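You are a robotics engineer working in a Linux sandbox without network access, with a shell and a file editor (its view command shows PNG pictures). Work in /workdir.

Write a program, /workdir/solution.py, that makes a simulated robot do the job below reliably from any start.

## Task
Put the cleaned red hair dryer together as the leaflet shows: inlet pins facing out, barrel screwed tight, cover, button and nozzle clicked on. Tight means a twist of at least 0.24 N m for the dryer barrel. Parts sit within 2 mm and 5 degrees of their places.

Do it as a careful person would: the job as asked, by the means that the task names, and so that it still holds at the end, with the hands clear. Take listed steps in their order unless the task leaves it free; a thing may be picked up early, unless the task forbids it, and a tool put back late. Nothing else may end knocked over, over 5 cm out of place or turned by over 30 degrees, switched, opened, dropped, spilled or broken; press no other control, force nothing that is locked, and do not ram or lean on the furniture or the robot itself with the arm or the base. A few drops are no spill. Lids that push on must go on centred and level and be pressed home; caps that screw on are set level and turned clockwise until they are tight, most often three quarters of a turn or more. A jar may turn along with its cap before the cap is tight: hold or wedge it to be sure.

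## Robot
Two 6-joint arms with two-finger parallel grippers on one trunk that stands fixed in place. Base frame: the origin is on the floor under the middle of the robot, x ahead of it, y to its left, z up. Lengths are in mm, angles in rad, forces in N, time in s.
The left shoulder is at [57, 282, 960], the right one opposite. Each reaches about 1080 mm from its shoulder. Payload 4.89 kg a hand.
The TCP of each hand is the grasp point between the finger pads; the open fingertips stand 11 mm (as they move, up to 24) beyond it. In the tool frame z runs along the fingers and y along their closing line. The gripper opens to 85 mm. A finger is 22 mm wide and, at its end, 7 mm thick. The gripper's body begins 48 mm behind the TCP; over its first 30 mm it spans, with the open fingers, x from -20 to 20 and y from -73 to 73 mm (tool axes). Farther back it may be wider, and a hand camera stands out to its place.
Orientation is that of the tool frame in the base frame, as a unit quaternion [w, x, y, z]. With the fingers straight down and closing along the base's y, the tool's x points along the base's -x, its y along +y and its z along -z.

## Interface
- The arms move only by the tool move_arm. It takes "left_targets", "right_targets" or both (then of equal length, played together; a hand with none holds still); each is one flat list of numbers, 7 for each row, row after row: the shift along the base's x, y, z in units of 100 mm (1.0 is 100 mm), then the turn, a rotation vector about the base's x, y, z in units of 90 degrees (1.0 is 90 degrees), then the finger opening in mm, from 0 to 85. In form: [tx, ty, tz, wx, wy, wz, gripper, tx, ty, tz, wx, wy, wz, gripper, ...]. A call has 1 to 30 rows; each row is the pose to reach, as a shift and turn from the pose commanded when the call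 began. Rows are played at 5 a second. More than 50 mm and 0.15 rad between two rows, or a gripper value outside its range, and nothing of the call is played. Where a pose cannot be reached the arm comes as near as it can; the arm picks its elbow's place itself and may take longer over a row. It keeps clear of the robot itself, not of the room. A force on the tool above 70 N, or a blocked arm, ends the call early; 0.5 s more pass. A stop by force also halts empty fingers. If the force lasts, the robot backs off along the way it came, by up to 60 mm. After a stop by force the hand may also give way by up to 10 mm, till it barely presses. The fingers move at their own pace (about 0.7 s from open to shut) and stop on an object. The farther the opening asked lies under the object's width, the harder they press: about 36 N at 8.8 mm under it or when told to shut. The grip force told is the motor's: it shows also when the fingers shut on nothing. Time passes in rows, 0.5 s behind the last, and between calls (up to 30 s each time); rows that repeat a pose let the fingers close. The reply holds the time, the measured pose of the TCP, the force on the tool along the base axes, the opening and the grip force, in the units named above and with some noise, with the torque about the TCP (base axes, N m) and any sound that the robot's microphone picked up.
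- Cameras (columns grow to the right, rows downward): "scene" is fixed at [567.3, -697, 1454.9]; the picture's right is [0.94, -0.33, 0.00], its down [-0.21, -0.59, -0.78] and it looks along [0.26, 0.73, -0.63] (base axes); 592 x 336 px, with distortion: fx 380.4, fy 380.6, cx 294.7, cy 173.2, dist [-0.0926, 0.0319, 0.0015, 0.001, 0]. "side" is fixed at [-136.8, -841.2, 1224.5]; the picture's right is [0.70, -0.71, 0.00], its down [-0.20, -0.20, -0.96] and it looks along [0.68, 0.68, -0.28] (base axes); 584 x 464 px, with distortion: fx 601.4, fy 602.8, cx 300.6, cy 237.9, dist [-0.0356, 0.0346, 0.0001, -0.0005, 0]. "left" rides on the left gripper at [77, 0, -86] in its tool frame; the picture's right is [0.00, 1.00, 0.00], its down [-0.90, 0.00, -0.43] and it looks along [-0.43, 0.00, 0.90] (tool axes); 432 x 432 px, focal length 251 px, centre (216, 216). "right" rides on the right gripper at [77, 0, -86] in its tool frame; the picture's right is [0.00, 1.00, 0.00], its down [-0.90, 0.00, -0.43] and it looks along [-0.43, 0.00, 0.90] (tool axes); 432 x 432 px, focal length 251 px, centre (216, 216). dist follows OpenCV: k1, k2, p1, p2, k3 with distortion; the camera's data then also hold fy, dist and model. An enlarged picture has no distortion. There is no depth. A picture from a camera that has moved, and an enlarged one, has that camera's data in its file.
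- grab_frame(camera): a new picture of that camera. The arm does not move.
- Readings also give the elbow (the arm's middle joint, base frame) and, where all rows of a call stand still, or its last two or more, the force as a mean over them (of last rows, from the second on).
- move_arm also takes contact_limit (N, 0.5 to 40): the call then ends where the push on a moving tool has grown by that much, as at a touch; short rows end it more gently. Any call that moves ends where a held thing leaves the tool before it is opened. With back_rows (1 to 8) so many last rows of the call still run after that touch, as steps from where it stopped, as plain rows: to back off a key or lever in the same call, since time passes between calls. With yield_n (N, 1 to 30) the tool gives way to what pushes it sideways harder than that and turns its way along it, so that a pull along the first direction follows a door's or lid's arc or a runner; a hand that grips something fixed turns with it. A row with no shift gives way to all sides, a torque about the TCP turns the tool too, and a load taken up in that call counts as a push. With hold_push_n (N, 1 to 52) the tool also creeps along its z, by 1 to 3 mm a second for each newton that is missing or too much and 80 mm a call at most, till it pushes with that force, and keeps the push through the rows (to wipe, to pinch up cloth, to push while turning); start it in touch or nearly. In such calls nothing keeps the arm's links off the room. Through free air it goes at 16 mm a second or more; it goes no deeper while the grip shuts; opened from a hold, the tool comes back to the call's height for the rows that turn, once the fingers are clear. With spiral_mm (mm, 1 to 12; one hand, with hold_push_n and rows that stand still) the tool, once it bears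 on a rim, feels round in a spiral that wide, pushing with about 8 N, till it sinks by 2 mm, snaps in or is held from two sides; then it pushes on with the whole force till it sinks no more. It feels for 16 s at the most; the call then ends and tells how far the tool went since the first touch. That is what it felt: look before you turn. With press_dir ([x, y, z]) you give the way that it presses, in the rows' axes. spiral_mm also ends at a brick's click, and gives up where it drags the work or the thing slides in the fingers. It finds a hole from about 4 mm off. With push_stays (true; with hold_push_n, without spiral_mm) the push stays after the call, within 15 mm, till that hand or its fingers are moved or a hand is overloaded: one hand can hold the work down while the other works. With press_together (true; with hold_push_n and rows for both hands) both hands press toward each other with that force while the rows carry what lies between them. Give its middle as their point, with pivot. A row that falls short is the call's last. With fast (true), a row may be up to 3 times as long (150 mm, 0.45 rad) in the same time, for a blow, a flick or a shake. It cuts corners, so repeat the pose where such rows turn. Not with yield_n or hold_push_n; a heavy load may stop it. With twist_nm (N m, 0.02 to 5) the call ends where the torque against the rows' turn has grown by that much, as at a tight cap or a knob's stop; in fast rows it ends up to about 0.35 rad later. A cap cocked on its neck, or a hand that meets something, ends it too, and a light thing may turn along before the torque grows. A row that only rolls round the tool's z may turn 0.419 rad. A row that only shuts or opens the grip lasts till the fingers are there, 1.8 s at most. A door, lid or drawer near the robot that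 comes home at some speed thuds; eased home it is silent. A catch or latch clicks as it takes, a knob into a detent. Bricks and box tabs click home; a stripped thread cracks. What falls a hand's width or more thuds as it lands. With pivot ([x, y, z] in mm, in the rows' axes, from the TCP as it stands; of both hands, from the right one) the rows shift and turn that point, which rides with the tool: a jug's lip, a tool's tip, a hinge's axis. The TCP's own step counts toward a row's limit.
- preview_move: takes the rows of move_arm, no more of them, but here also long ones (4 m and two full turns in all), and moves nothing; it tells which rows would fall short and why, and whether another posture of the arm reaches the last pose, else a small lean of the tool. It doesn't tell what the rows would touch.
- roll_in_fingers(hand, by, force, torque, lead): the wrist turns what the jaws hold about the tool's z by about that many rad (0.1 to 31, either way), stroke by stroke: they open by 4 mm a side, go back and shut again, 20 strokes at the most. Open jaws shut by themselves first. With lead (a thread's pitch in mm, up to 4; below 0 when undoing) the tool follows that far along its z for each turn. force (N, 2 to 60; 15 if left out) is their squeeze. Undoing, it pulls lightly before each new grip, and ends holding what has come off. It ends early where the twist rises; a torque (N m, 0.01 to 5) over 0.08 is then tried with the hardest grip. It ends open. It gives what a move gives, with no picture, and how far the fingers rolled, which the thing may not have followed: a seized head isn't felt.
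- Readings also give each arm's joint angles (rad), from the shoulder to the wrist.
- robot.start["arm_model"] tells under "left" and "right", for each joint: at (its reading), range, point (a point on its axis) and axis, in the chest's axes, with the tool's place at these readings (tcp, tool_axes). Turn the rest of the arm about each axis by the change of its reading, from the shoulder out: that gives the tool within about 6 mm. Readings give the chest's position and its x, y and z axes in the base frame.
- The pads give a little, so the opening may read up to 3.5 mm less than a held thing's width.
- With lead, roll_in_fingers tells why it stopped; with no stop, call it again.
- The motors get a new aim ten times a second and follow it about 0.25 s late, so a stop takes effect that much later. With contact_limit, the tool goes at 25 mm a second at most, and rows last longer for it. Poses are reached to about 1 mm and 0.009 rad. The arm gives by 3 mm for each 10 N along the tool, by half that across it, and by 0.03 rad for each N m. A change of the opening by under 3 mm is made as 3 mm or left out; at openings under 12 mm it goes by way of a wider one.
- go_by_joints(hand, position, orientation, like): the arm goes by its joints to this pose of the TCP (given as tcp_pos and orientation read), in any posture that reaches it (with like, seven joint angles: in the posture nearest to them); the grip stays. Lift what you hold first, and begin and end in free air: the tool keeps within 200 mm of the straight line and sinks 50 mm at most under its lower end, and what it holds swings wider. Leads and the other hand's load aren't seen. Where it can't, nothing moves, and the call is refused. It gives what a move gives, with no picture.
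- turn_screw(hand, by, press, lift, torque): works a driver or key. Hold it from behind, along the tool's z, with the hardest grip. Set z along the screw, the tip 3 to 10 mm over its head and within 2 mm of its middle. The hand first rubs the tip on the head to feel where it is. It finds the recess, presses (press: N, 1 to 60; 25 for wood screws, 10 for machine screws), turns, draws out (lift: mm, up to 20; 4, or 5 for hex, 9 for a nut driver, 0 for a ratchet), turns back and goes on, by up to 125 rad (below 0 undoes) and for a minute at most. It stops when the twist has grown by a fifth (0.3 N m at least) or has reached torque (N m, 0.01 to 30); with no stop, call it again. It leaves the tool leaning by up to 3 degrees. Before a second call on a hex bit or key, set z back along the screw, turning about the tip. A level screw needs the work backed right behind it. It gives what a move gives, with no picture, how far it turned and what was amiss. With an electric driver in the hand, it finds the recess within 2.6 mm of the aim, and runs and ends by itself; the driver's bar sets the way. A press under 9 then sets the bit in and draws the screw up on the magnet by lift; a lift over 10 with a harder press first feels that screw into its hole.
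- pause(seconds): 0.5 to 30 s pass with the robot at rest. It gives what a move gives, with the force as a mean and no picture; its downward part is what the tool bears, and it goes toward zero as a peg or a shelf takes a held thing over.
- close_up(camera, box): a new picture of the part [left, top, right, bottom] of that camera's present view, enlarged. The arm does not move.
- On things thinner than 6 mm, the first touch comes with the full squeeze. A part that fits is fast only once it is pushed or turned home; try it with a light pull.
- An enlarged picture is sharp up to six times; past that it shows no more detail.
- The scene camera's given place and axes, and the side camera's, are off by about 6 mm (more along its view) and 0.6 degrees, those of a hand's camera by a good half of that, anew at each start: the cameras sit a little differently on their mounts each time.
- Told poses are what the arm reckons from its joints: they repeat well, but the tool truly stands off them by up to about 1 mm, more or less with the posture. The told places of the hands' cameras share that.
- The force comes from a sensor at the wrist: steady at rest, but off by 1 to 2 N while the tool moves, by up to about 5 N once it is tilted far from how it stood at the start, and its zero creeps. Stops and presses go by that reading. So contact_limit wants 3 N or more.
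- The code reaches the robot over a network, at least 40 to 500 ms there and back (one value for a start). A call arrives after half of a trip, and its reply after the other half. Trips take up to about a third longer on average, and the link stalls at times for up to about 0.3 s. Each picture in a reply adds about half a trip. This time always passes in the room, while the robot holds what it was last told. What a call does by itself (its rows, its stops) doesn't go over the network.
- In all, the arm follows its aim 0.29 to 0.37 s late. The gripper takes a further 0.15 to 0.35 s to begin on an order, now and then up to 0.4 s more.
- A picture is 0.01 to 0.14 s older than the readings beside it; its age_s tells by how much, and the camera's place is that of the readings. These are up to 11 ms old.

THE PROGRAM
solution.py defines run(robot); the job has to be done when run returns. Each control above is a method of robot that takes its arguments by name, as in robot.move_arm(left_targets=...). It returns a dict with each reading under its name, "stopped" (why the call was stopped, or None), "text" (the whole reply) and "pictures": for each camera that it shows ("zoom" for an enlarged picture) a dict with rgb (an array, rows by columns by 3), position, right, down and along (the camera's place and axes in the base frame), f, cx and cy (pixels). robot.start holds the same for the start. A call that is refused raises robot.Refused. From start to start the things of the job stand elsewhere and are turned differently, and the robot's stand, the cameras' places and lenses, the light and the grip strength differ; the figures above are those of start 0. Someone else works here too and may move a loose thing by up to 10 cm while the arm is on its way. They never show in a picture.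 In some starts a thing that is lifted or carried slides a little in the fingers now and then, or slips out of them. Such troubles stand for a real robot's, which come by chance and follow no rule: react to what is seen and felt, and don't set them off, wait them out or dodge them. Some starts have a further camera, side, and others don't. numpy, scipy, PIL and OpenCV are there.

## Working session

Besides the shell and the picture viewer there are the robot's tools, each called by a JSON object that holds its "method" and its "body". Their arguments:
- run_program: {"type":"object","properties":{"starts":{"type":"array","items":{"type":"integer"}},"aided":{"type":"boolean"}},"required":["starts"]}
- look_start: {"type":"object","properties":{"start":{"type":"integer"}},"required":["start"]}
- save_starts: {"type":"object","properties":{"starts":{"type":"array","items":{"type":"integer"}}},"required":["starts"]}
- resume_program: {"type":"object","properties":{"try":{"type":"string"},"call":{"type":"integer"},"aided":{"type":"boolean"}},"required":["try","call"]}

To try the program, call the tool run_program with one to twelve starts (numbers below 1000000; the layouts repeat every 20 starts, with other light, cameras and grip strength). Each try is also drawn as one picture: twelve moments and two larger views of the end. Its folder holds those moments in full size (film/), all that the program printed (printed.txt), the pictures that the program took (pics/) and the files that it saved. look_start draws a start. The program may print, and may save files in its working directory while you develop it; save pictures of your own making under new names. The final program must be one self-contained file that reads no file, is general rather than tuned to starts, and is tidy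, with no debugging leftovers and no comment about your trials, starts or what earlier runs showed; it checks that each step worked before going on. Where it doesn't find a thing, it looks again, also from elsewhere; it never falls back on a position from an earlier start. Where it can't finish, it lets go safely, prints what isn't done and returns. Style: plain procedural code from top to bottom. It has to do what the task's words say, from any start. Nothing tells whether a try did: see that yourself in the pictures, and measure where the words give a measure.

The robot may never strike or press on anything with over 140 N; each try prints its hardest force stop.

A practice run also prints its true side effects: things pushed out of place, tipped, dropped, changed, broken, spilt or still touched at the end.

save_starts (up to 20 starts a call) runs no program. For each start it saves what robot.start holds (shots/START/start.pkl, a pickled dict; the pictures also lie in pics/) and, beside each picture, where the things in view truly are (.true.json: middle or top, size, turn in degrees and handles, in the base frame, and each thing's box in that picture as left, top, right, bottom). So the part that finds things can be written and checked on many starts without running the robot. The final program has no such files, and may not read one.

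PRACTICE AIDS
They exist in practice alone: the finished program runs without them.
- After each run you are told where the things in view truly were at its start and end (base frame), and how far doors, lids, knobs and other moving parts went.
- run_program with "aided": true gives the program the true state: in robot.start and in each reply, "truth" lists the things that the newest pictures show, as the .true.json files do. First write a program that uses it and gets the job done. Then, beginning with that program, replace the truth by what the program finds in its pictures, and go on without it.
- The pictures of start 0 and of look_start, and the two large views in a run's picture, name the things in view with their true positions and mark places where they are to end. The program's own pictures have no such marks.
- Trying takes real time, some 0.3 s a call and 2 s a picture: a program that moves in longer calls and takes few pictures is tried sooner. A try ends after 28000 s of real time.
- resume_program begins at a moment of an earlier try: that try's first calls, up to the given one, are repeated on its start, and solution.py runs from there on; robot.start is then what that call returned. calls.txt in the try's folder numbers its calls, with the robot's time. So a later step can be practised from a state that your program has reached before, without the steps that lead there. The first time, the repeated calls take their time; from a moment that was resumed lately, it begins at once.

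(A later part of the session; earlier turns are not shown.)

View /workdir/pics/m.png

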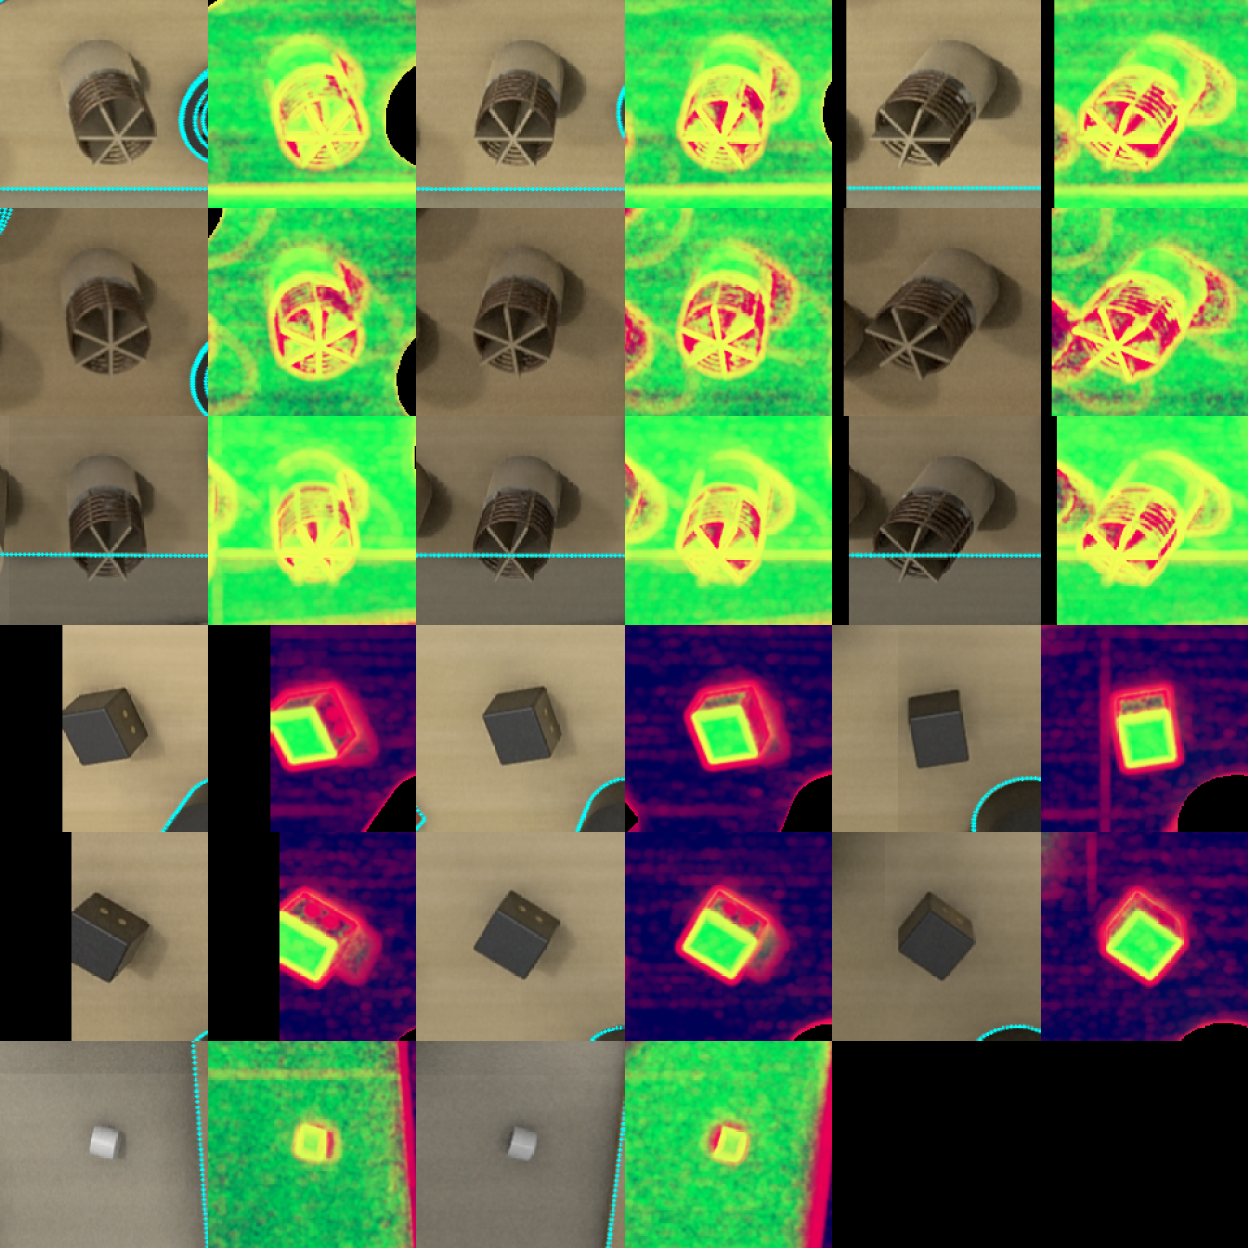

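```bash
cd /workdir && wc -l src/*.py dev/*.py && cat src/00_head.py src/10_mesh.py
```

```text
    83 src/00_head.py
    82 src/10_mesh.py
   164 src/20_parts.py
   133 src/30_vision.py
    92 src/40_arm.py
   132 src/50_world.py
   239 src/55_search.py
   166 src/60_motion.py
   186 src/70_plan.py
   140 src/80_handle.py
    36 dev/aid.py
    16 dev/cal1.py
    47 dev/cal2.py
    16 dev/e1.py
    31 dev/e2.py
    34 dev/e3.py
   113 dev/e4.py
    54 dev/e5.py
    56 dev/e6.py
    13 dev/e7.py
    27 dev/fake.py
    11 dev/g1.py
    46 dev/hough.py
    55 dev/lib0.py
    33 dev/log.py
     1 dev/m0.py
    24 dev/meas.py
    15 dev/mont.py
    26 dev/off.py
    67 dev/padfit.py
    53 dev/par.py
    17 dev/plantest.py
    20 dev/rect.py
    19 dev/room.py
    22 dev/searchtest.py
     8 dev/showparts.py
    16 dev/truthfit.py
  2293 total
"""Assembles the red hair dryer in the order of its leaflet.

Parts are found in the hand cameras by matching small edge models, stood upright where they lie or are out of
reach, measured again in the fingers, fitted by feel and checked by eye. Lengths are in mm, angles in degrees.
"""
from functools import lru_cache
from itertools import product

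import cv2
import numpy as np
from scipy.spatial.transform import Rotation

HANDS = ("left", "right")
X, Y, Z = np.eye(3)


# ---------------------------------------------------------------- poses (4 x 4 matrices)

def unit(v):
    v = np.asarray(v, float)
    return v / (np.linalg.norm(v, axis=-1, keepdims=True) + 1e-12)


def shift(x=0.0, y=0.0, z=0.0):
    pose = np.eye(4)
    pose[:3, 3] = x, y, z
    return pose


def spin(rotvec):
    """A turn about the origin, given as a rotation vector in rad."""
    pose = np.eye(4)
    pose[:3, :3] = cv2.Rodrigues(np.asarray(rotvec, float))[0]
    return pose


def turn(axis, degrees):
    return spin(unit(axis) * np.radians(degrees))


def about(point, motion):
    """The same motion with its centre moved to the point."""
    return shift(*point) @ motion @ shift(*-np.asarray(point, float))


def placed(pose, point):
    pose = pose.copy()
    pose[:3, 3] = point
    return pose


def inv(pose):
    return np.linalg.inv(pose)


def apply(pose, points):
    return np.asarray(points) @ pose[:3, :3].T + pose[:3, 3]


def rotvec_between(start, end):
    return Rotation.from_matrix(end[:3, :3] @ start[:3, :3].T).as_rotvec()


def angle(a, b):
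    return np.degrees(np.arccos(np.clip(unit(a) @ unit(b), -1, 1)))


def heading(v):
    return np.degrees(np.arctan2(v[1], v[0]))


def align(a, b):
    """The shortest turn that takes direction a to direction b."""
    axis = np.cross(unit(a), unit(b))
    if np.linalg.norm(axis) < 1e-6:
        axis = np.cross(a, X if abs(unit(a)[0]) < 0.9 else Y)
    return turn(axis, angle(a, b))


def between(start, end, share):
    pose = spin(rotvec_between(start, end) * share) @ start
    return placed(pose, start[:3, 3] + share * (end[:3, 3] - start[:3, 3]))


# ---------------------------------------------------------------- shapes

def circle(radius, z, x=0.0, y=0.0, n=40):
    a = np.arange(n) * 2 * np.pi / n
    return np.stack([x + radius * np.cos(a), y + radius * np.sin(a), np.full(n, float(z))], 1)


def loft(colour, rings):
    """A skin over closed rings of points. Outside is on the right as the rings follow each other."""
    a = np.array(rings, float)
    b = np.roll(a, -1, 1)
    normal = unit(np.cross(b[1:] - a[:-1], a[1:] - b[:-1]))
    faces = np.concatenate([np.stack([a[:-1], b[:-1], b[1:]], 2), np.stack([a[:-1], b[1:], a[1:]], 2)])
    lengthwise = np.stack([a[:-1], a[1:], normal, np.roll(normal, 1, 1)], 2)
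    round_about = np.stack([a[1:-1], b[1:-1], normal[:-1], normal[1:]], 2)
    edges = np.concatenate([lengthwise, round_about]).reshape(-1, 4, 3)
    return dict(colour=colour, faces=faces.reshape(-1, 3, 3), edges=edges, drawn=False)


def lathe(colour, profile, x=0.0, y=0.0, n=40):
    """A round solid from (radius, height) pairs that run from below, up the outside and inward over the top."""
    return loft(colour, [circle(r, z, x, y, n) for r, z in profile])


def tube(colour, inner, outer, low, high, x=0.0, y=0.0, n=40):
    profile = [(inner, low), (outer, low), (outer, high), (inner, high)]
    return lathe(colour, profile + ([(inner, low), (outer, low)] if inner else []), x, y, n)


def block(colour, xs, ys, zs, bevel=0.0):
    def ring(inset, z):
        (x0, x1), (y0, y1), c = np.add(xs, (inset, -inset)), np.add(ys, (inset, -inset)), bevel - inset
        corners = [(x0 + c, y0), (x1 - c, y0), (x1, y0 + c), (x1, y1 - c), (x1 - c, y1), (x0 + c, y1), (x0, y1 - c),
                   (x0, y0 + c)]
        return [(x, y, z) for x, y in corners[::1 if bevel else 2]]

    low, high = zs
    sides = [ring(0, low + bevel), ring(0, high - bevel)]
    if bevel:
        sides = [ring(bevel, low)] + sides + [ring(bevel, high)]
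    caps = [[(np.mean(xs), np.mean(ys), z)] * len(sides[0]) for z in zs]
    return loft(colour, caps[:1] + sides + caps[1:])


def mark(ring, normal=Z):
    """A closed line that shows on a flat face: a hole's or a slot's rim, or the border of a colour."""
    normals = np.broadcast_to(normal, ring.shape)
    return dict(colour=None, faces=np.zeros((0, 3, 3)), drawn=True,
                edges=np.stack([ring, np.roll(ring, -1, 0), normals, normals], 1))


def moved(pose, solid):
    edges = np.concatenate([apply(pose, solid["edges"][:, :2]), solid["edges"][:, 2:] @ pose[:3, :3].T], 1)
    return dict(solid, faces=apply(pose, solid["faces"]), edges=edges)


def shape(*solids, spacing=2.5):
    """Joins solids, and spreads sample points over their edges and their faces."""
    edges = np.concatenate([s["edges"] for s in solids])
    drawn = np.concatenate([np.full(len(s["edges"]), s["drawn"]) for s in solids])
    length = np.linalg.norm(edges[:, 1] - edges[:, 0], axis=1)
    bend = np.sum(edges[:, 2] * edges[:, 3], 1)
    keep = (length > 0.7) & (drawn | (bend < 0.9999)) & (np.linalg.norm(edges[:, 2:], axis=2).min(1) > 0.5)
    edges, sharp, length = edges[keep], (drawn | (bend < 0.6))[keep], length[keep]
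    count = np.ceil(length / spacing).astype(int)
    i = np.repeat(np.arange(len(edges)), count)
    share = (np.concatenate([np.arange(n) for n in count]) + 0.5) / count[i]
    step = edges[i, 1] - edges[i, 0]

    faces = np.concatenate([s["faces"] for s in solids])
    colours = np.concatenate([[s["colour"]] * len(s["faces"]) for s in solids])
    normals = np.cross(faces[:, 1] - faces[:, 0], faces[:, 2] - faces[:, 0])
    area = np.linalg.norm(normals, axis=1) / 2
    faces, colours, normals, area = (v[area > 1e-3] for v in (faces, colours, unit(normals), area))
    j = np.searchsorted(np.cumsum(area), np.arange(2, area.sum(), 4.0))
    mix = np.random.default_rng(0).dirichlet((1, 1, 1), len(j))
    return dict(points=edges[i, 0] + share[:, None] * step, tangents=unit(step), normals=edges[i, 2:],
                sharp=sharp[i], length=(length / count)[i], faces=faces, face_normals=normals,
                corners=np.unique(faces.reshape(-1, 3).round(3), axis=0),
                skin=np.einsum("ij,ijk->ik", mix, faces[j]), skin_normals=normals[j], skin_colours=colours[j])
```

```bash
cd /workdir && cat src/20_parts.py src/30_vision.py
```

```text
# ---------------------------------------------------------------- the dryer's parts, each upright on its own origin

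BOARD_HALF, BOARD_MIDDLE, BOARD_THICKNESS = np.array([350.0, 115.0]), np.array([50.0, 55.0]), 12.0
LEAFLET_LEAN, PIN_OFFSET = 30.0, 4.4


def housing_shape():
    walls = [block("red", (33, 164), ys, (10, 30)) for ys in ((-18, -15.5), (15.5, 18))]
    ribs = [block("black", xs, (-14.5, 14.5), (12, 29.4)) for xs in ((65.3, 66.3), (93.6, 98), (125.6, 132.2))]
    posts = [block("red", (160.6, 163.6), ys, (12, 30)) for ys in ((-14.5, -9.2), (9.2, 14.5))]
    return shape(tube("red", 31.6, 37, 0, 48), tube("black", 31.6, 33.6, 48, 58),
                 lathe("red", [(3, 2), (3, 44), (1.1, 47), (0, 47)], n=16),
                 block("red", (36, 164), (-15.5, 15.5), (9.5, 12)), *walls, *ribs, *posts)


def board_shape():
    """The outline of the board's top and the blocks of the nest on it, in the frame of the housing that they hold."""
    outline = np.array([(*(BOARD_MIDDLE + BOARD_HALF * corner), 0) for corner in ((-1, -1), (1, -1), (1, 1), (-1, 1))])
    round_body = [moved(turn(Z, a), block("tan", (38, 52), (-12, 12), (0, 26))) for a in (60, 180, 300)]
    by_handle = [block("tan", (121, 145), ys, (0, 26)) for ys in ((-25, -19), (19, 25))]
    return shape(mark(outline), *round_body, *by_handle)


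def leaflet_shape():
    """The lowest row of the leaflet's pictures, as it leans back toward its x."""
    frames = [mark(np.array([(0, y, 8), (0, y + 80.6, 8), (0, y + 80.6, 95), (0, y, 95)]), -X)
              for y in np.arange(-201.5, 200, 161.2)]
    return shape(*[moved(turn(Y, LEAFLET_LEAN), solid) for solid in [block("paper", (0, 1), (-210, 210), (0, 95)), *frames]],
                 spacing=5)


def switch_shape(colour):
    return shape(block(colour, (-12, 12), (-14, 14), (0, 26), 1.2),
                 lathe(colour, [(5.5, 26), (5.5, 35), (4.2, 37), (0, 37)], n=24))


def inlet_shape():
    pins = [moved(shift(13, y, 13) @ turn(Y, 90), mark(circle(1.85, 0, n=12))) for y in (-PIN_OFFSET, PIN_OFFSET)]
    return shape(block("black", (-13, 13), (-14, 14), (0, 26), 1.2), *pins)


def button_shape():
    return shape(lathe("white", [(0, 8), (3.6, 8), (3.6, 0), (7, 0), (7, 10.8), (5.8, 12), (0, 12)], n=24))


def cover_shape():
    return shape(block("red", (-62, 62), (-18, 18), (0, 11)), tube("white", 0, 2.75, 11, 18.5, -45.7, 0, 16),
                 mark(circle(6.4, 11, -22, 0, 24)), mark(circle(6.4, 11, 10, 0, 24)))


def guard_shape():
    rings = [tube("grey", r - 1, r + 1, 1.5, 1.6) for r in (11.9, 16.4, 20.9, 25.4, 29.3)]
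    return shape(tube("grey", 3.5, 7.5, 0, 10.8, n=24), *rings)


def fan_shape():
    blade = block("white", (7, 28), (-8, 8), (-0.4, 0.4))
    blades = [moved(turn(Z, k * 360 / 7) @ shift(z=5.2) @ turn(X, 37.5), blade) for k in range(7)]
    return shape(tube("white", 3.5, 7.5, 0, 20.5, n=24), *blades)


def motor_shape():
    return shape(lathe("black", [(0, 0), (31, 0), (31, 5.5), (33.4, 5.5), (33.4, 7.6), (0, 7.6)]),
                 lathe("grey", [(14.1, 7.6), (14.1, 34), (12, 36.8), (0, 36.8)]),
                 mark(circle(10.4, 36.8)), *[mark(circle(r, 7.6)) for r in (26.4, 22.1, 18.1)])


def coil_shape():
    fins = [moved(turn(Z, a), block("tan", (-18.7, 18.7), (-0.7, 0.7), (33.5, 66))) for a in (0, 60, 120)]
    return shape(tube("grey", 0, 19, 0, 33.5), tube("black", 17, 18.6, 37, 59.5), *fins)


def barrel_shape():
    outside = [(34, 0), (37, 0), (37, 15), (27, 40), (26.9, 90), (24.7, 90), (24.7, 102), (23.1, 102)]
    bands = [mark(circle(37.1, z), unit(circle(1, 0))) for z in (3.2, 11)]
    return shape(lathe("red", outside + [(23.1, 40), (34, 12), (34, 0), (37, 0)]), *bands)


def grille_shape():
    profile = [(0, 0), (22.5, 0), (22.5, 6), (24.7, 6), (24.7, 7.6), (7, 7.6), (7, 17), (5.6, 19), (2.8, 19.9), (0, 20)]
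    return shape(lathe("grey", profile), *[mark(circle(r, 7.6)) for r in (19.6, 16.2, 13.9, 11.7)])


def nozzle_shape():
    unit_ring = circle(1, 0)
    oval = np.sign(unit_ring) * np.abs(unit_ring) ** 0.4
    outer, inner = oval * (33, 6.6, 0) + 66 * Z, oval * (31.4, 5, 0) + 66 * Z
    mouth = [circle(25.2, 0), circle(28.2, 0)]
    return shape(loft("black", mouth + [circle(28.2, 27.5), outer, inner, circle(25.2, 27.5)] + mouth))


def pinch(anchor, width, depths, fitting=(), axis=Y):
    """A place to hold a part: the fingers close along the axis, with their tips some depth beyond the anchor.

    The fitting depths are those at which, held from above, it can be put into its seat.
    """
    return dict(anchor=np.array(anchor, float), width=width, depths=depths, fitting=fitting, axis=axis)


def part(model, seat, pinches, folds=0, repeat=0, lying=(), stops=(), drop=0.0, clicks=()):
    """Describes a part.

    seat: its place in the housing's frame, which has x along the handle.
    folds: in how many ways it fits there in a full turn about its axis; 0 if in any.
    repeat: the turn about its axis after which it looks the same; 0 if it always does.
    lying: the turns that take it from upright to its other ways of resting.
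    stops: the tilts at which it may be let go when it can't be stood upright at once.
    drop: how far over its seat it is let go, because the fingers reach no deeper.
    clicks: the points that it is pressed home at.
    """
    return dict(model=model, seat=shift(*seat), pinches=pinches, folds=folds, repeat=repeat,
                rests=[np.eye(4), *lying], stops=stops, drop=drop, clicks=clicks)


def switch(colour, x):
    return part(switch_shape(colour), (x, 0, 12),
                [pinch((0, 0, 13), 28, (4, 0, -4), [-6]), pinch((0, 0, 13), 24, (4, 0, -4), axis=X)],
                folds=2, repeat=180, lying=[turn(Y, 90), turn(X, 90)], stops=[90])


def disc_part(model, seat, hub, rim, overturned, repeat=0, drop=0.0):
    """A flat round part with a hub; hub and rim are (height, width), overturned is its tilt with the hub down."""
    pinches = [pinch((0, 0, hub[0]), hub[1], (4.5, 3, 1.5), (4.5, 3)), pinch((0, 0, rim[0]), rim[1], (5, 3, 1.5))]
    return part(model, (0, 0, seat), pinches, repeat=repeat, lying=[turn(Y, overturned), turn(Y, 180)],
                stops=(40, 55, 66), drop=drop)


PARTS = {
    "cord inlet": part(inlet_shape(), (146.4, 0, 12),
                       [pinch((0, 0, 13), 28, (4, 0, -4), [-6]), pinch((0, 0, 13), 26, (4, 0, -4), [-6], X),
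                        pinch((0, 0, 13), 26, (4, 0, -4), axis=Z)],
                       folds=1, repeat=360, lying=[turn(X, 90), turn(Y, 90), turn(Y, -90)], stops=[90]),
    "fan switch": switch("blue", 111.8),
    "heat switch": switch("yellow", 80),
    "handle cover": part(cover_shape(), (102, 0, 30),
                         [pinch((x, 0, 7), 36, (4.5, 3, 1.5, 0, -2), (4.5, 3, 1.5) * (abs(x) < 30))
                          for x in (0, -20, 20, -48, 48)],
                         folds=1, repeat=360, lying=[turn(X, 90), turn(X, -90), turn(Y, 175)], stops=(30, 45, 60),
                         clicks=[(-6, 0, 11)]),
    "cool button": part(button_shape(), (56.3, 0, 41), [pinch((0, 0, 7.5), 14, (4.5, 2.5, 0), (4.5, 2.5))],
                        lying=[turn(Y, 90), turn(Y, 180)], stops=[90], clicks=[(0, 0, 12)]),
    "lint filter": disc_part(shape(tube("green", 7.5, 30.3, 0, 4.4), tube("white", 3.5, 7.5, 0, 14.4, n=24)), 4.4,
                             (11, 15), (2.2, 60.6), 156, drop=7),
    "hair guard": disc_part(guard_shape(), 19, (8, 15), (1, 60.6), 158),
    "fan wheel": disc_part(fan_shape(), 30, (17, 15), (5, 56), 153, repeat=360 / 7),
    "dryer motor": part(motor_shape(), (0, 0, 52.5),
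                        [pinch((0, 0, 27), 28.2, (12, 8, 4), (12, 8)), pinch((0, 0, 5), 66.8, (8, 4))],
                        lying=[turn(Y, 125), turn(Y, 180)], stops=(25, 40, 125)),
    "heater coil": part(coil_shape(), (0, 0, 60), [pinch((0, 0, 28), 38, (8, 4), [4])], repeat=60,
                        lying=[turn(Y, 90)], stops=[90]),
    "heat sleeve": part(shape(tube("tan", 20.2, 21.8, 0, 70)), (0, 0, 60), [pinch((0, 0, 50), 43.6, (10, 6), [6])],
                        lying=[turn(Y, 90)]),
    "dryer barrel": part(barrel_shape(), (0, 0, 48), [pinch((0, 0, 72), 54, (14, 8), [8]), pinch((0, 0, 58), 54, [14])],
                         lying=[turn(Y, 98), turn(Y, 90), turn(Y, 180)], stops=[98]),
    "front grille": disc_part(grille_shape(), 144, (14, 14), (5, 49.4), 148),
    "dryer nozzle": part(nozzle_shape(), (0, 0, 138),
                         [pinch((0, 0, 20), 56.4, (8, 4), (8, 4), turn(Z, a)[:3, 1]) for a in (0, 20, -20, 40, -40)]
                         + [pinch((0, 0, 14), 56.4, (8, 4), axis=X), pinch((0, 0, 58), 66, (14, 8), axis=X)],
                         folds=2, repeat=180, lying=[turn(X, 90), turn(X, 120), turn(Y, 95)], stops=(20, 90),
                         clicks=[(0, 0, 66)]),
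}
MODELS = {name: p["model"] for name, p in PARTS.items()}
MODELS.update(housing=housing_shape(), board=board_shape(), leaflet=leaflet_shape())

# ---------------------------------------------------------------- measuring a shape's pose in pictures

def make_view(picture, eye):
    """A picture with its edge strengths, and the pose of the camera that took it (x right, y down, z ahead)."""
    rgb = np.asarray(picture["rgb"], np.float32)
    smooth = cv2.GaussianBlur(np.log(rgb + 12), (0, 0), 1.0)
    gx, gy = (cv2.Sobel(smooth, cv2.CV_32F, dx, 1 - dx, scale=1 / 8) for dx in (1, 0))
    return dict(eye=eye, f=picture["f"], centre=np.array([picture["cx"], picture["cy"]]), rgb=rgb, gx=gx, gy=gy,
                grain=max(0.004, float(np.median(np.linalg.norm(gx, axis=2)))), screens=[])


def seen_in(frame, view):
    """The same view, with its poses given in another frame."""
    back = inv(frame)
    return dict(view, eye=back @ view["eye"], screens=[(model, back @ pose) for model, pose in view["screens"]])


def pixels(view, points):
    q = apply(inv(view["eye"]), points)
    return view["centre"] + view["f"] * q[..., :2] / np.maximum(q[..., 2:], 1.0)


def in_picture(view, uv, border=3):
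    return np.all((uv > border) & (uv < np.array(view["rgb"].shape[1::-1]) - border), axis=-1)


def sample(image, uv):
    """The image's values at an array (rows, columns, 2) of pixel positions."""
    return cv2.remap(image, (uv - 0.5).astype(np.float32), None, cv2.INTER_LINEAR, borderMode=cv2.BORDER_CONSTANT)


def hidden(model, eye, points, slack=1.0):
    """Which points lie behind the model as seen from the eye; all in the model's frame."""
    faces = model["faces"][np.sum(model["face_normals"] * (eye - model["faces"][:, 0]), 1) > 0] - eye
    rays = points - eye
    reach = np.linalg.norm(rays, axis=1)
    rays = rays / reach[:, None]
    sides = np.cross(faces, np.roll(faces, -1, 1))
    ray, face = np.nonzero((rays @ sides[:, 0].T < 0) & (rays @ sides[:, 1].T < 0) & (rays @ sides[:, 2].T < 0))
    normal = sides[face].sum(1)
    depth = np.sum(normal * faces[face, 0], 1) / np.sum(normal * rays[ray], 1)
    result = np.zeros(len(points), bool)
    result[ray[(depth > 0) & (depth < reach[ray] - slack)]] = True
    return result


def screened(view, points, others=()):
    """Which points are out of the picture, or behind the gripper or other (model, pose) pairs."""
    eye = view["eye"][:3, 3]
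    result = ~in_picture(view, pixels(view, points))
    for model, pose in list(view["screens"]) + list(others):
        back = inv(pose)
        result |= hidden(model, apply(back, eye), apply(back, points))
    return result


def outline(model, pose, eye):
    """Indices of the edge samples that show from the eye: creases that face it, and silhouettes."""
    eye = apply(inv(pose), eye)
    facing = np.einsum("ijk,ik->ij", model["normals"], eye - model["points"]) > 0
    i = np.nonzero((facing[:, 0] != facing[:, 1]) | (model["sharp"] & facing[:, 0]))[0]
    lifted = model["points"][i] + 0.25 * unit(model["normals"][i].sum(1))
    return i[~hidden(model, eye, lifted, 0.3)]


def edge_matches(model, pose, view, span, others=()):
    """Looks across each visible model edge, span mm to either side, for edges in the picture.

    Gives the points, the directions of search, the points' weights, and offsets and strengths of what was found.
    """
    eye = view["eye"][:3, 3]
    i = outline(model, pose, eye)
    i = i[~screened(view, apply(pose, model["points"][i]), others)]
    if len(i) < 5:
        return None
    points, tangents = apply(pose, model["points"][i]), model["tangents"][i] @ pose[:3, :3].T
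    across = np.cross(unit(points - eye), tangents)
    weight = model["length"][i] * np.linalg.norm(across, axis=1)
    across = unit(across)
    step = 0.8 * np.linalg.norm(points.mean(0) - eye) / view["f"]
    offsets = np.arange(-int(span / step) - 2, int(span / step) + 3) * step
    uv = pixels(view, points)
    along = unit(pixels(view, points + 0.1 * tangents) - uv)[:, None, :, None]
    line = uv[:, None] + offsets[None, :, None] * (pixels(view, points + 0.1 * across) - uv)[:, None] * 10
    gx, gy = sample(view["gx"], line), sample(view["gy"], line)
    strength = np.linalg.norm(gy * along[:, :, 0] - gx * along[:, :, 1], axis=2)
    askew = np.linalg.norm(gx * along[:, :, 0] + gy * along[:, :, 1], axis=2)
    before, here, after = strength[:, :-2], strength[:, 1:-1], strength[:, 2:]
    peak = (here > before) & (here >= after)
    found = offsets[1:-1] + step * peak * 0.5 * (after - before) / np.maximum(2 * here - before - after, 1e-9)
    clean = peak * np.maximum(0, here - 1.5 * askew[:, 1:-1] - view["grain"])
    return points, across, weight, found, clean / (clean + 3 * view["grain"])


def pull(match, drift, width):
    """For each point, the offset of the picture's edge that it most likely belongs to, and how sure that is."""
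    _, _, weight, found, strength = match
    likely = strength * np.exp(-0.5 * ((found - drift[:, None]) / width) ** 2)
    keen = likely ** 3
    return np.sum(keen * found, 1) / (keen.sum(1) + 1e-12) - drift, weight * likely.max(1)


def agreement(model, pose, views, others=(), width=0.45):
    """The share of the model's visible edges that the pictures confirm."""
    confirmed, total = 0.0, 30.0
    for view in views:
        match = edge_matches(model, pose, view, 3 * width, others)
        if match:
            confirmed += pull(match, np.zeros(len(match[0])), width)[1].sum()
            total += match[2].sum()
    return confirmed / total


def fit(model, pose, views, others=(), widths=(3.0, 1.6, 0.8, 0.4), stiff=(0.02,) * 6):
    """Moves the model till its edges lie on those in the pictures. Stiff holds back shifts and turns (x, y, z)."""
    for width in widths:
        matches = [m for m in (edge_matches(model, pose, v, 3 * width, others) for v in views) if m]
        if not matches:
            break
        pivot = apply(pose, model["corners"].mean(0))
        levers = [np.hstack([m[1], np.cross(m[0] - pivot, m[1]) / 30]) for m in matches]
        change = np.zeros(6)
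        for _ in range(5):
            left, right = np.diag(stiff) * 1.0, -np.multiply(stiff, change)
            for match, lever in zip(matches, levers):
                offset, trust = pull(match, lever @ change, width)
                left += lever.T @ (lever * trust[:, None])
                right += lever.T @ (offset * trust)
            change += np.linalg.solve(left, right)
        pose = shift(*change[:3]) @ about(pivot, spin(change[3:] / 30)) @ pose
    return pose
```

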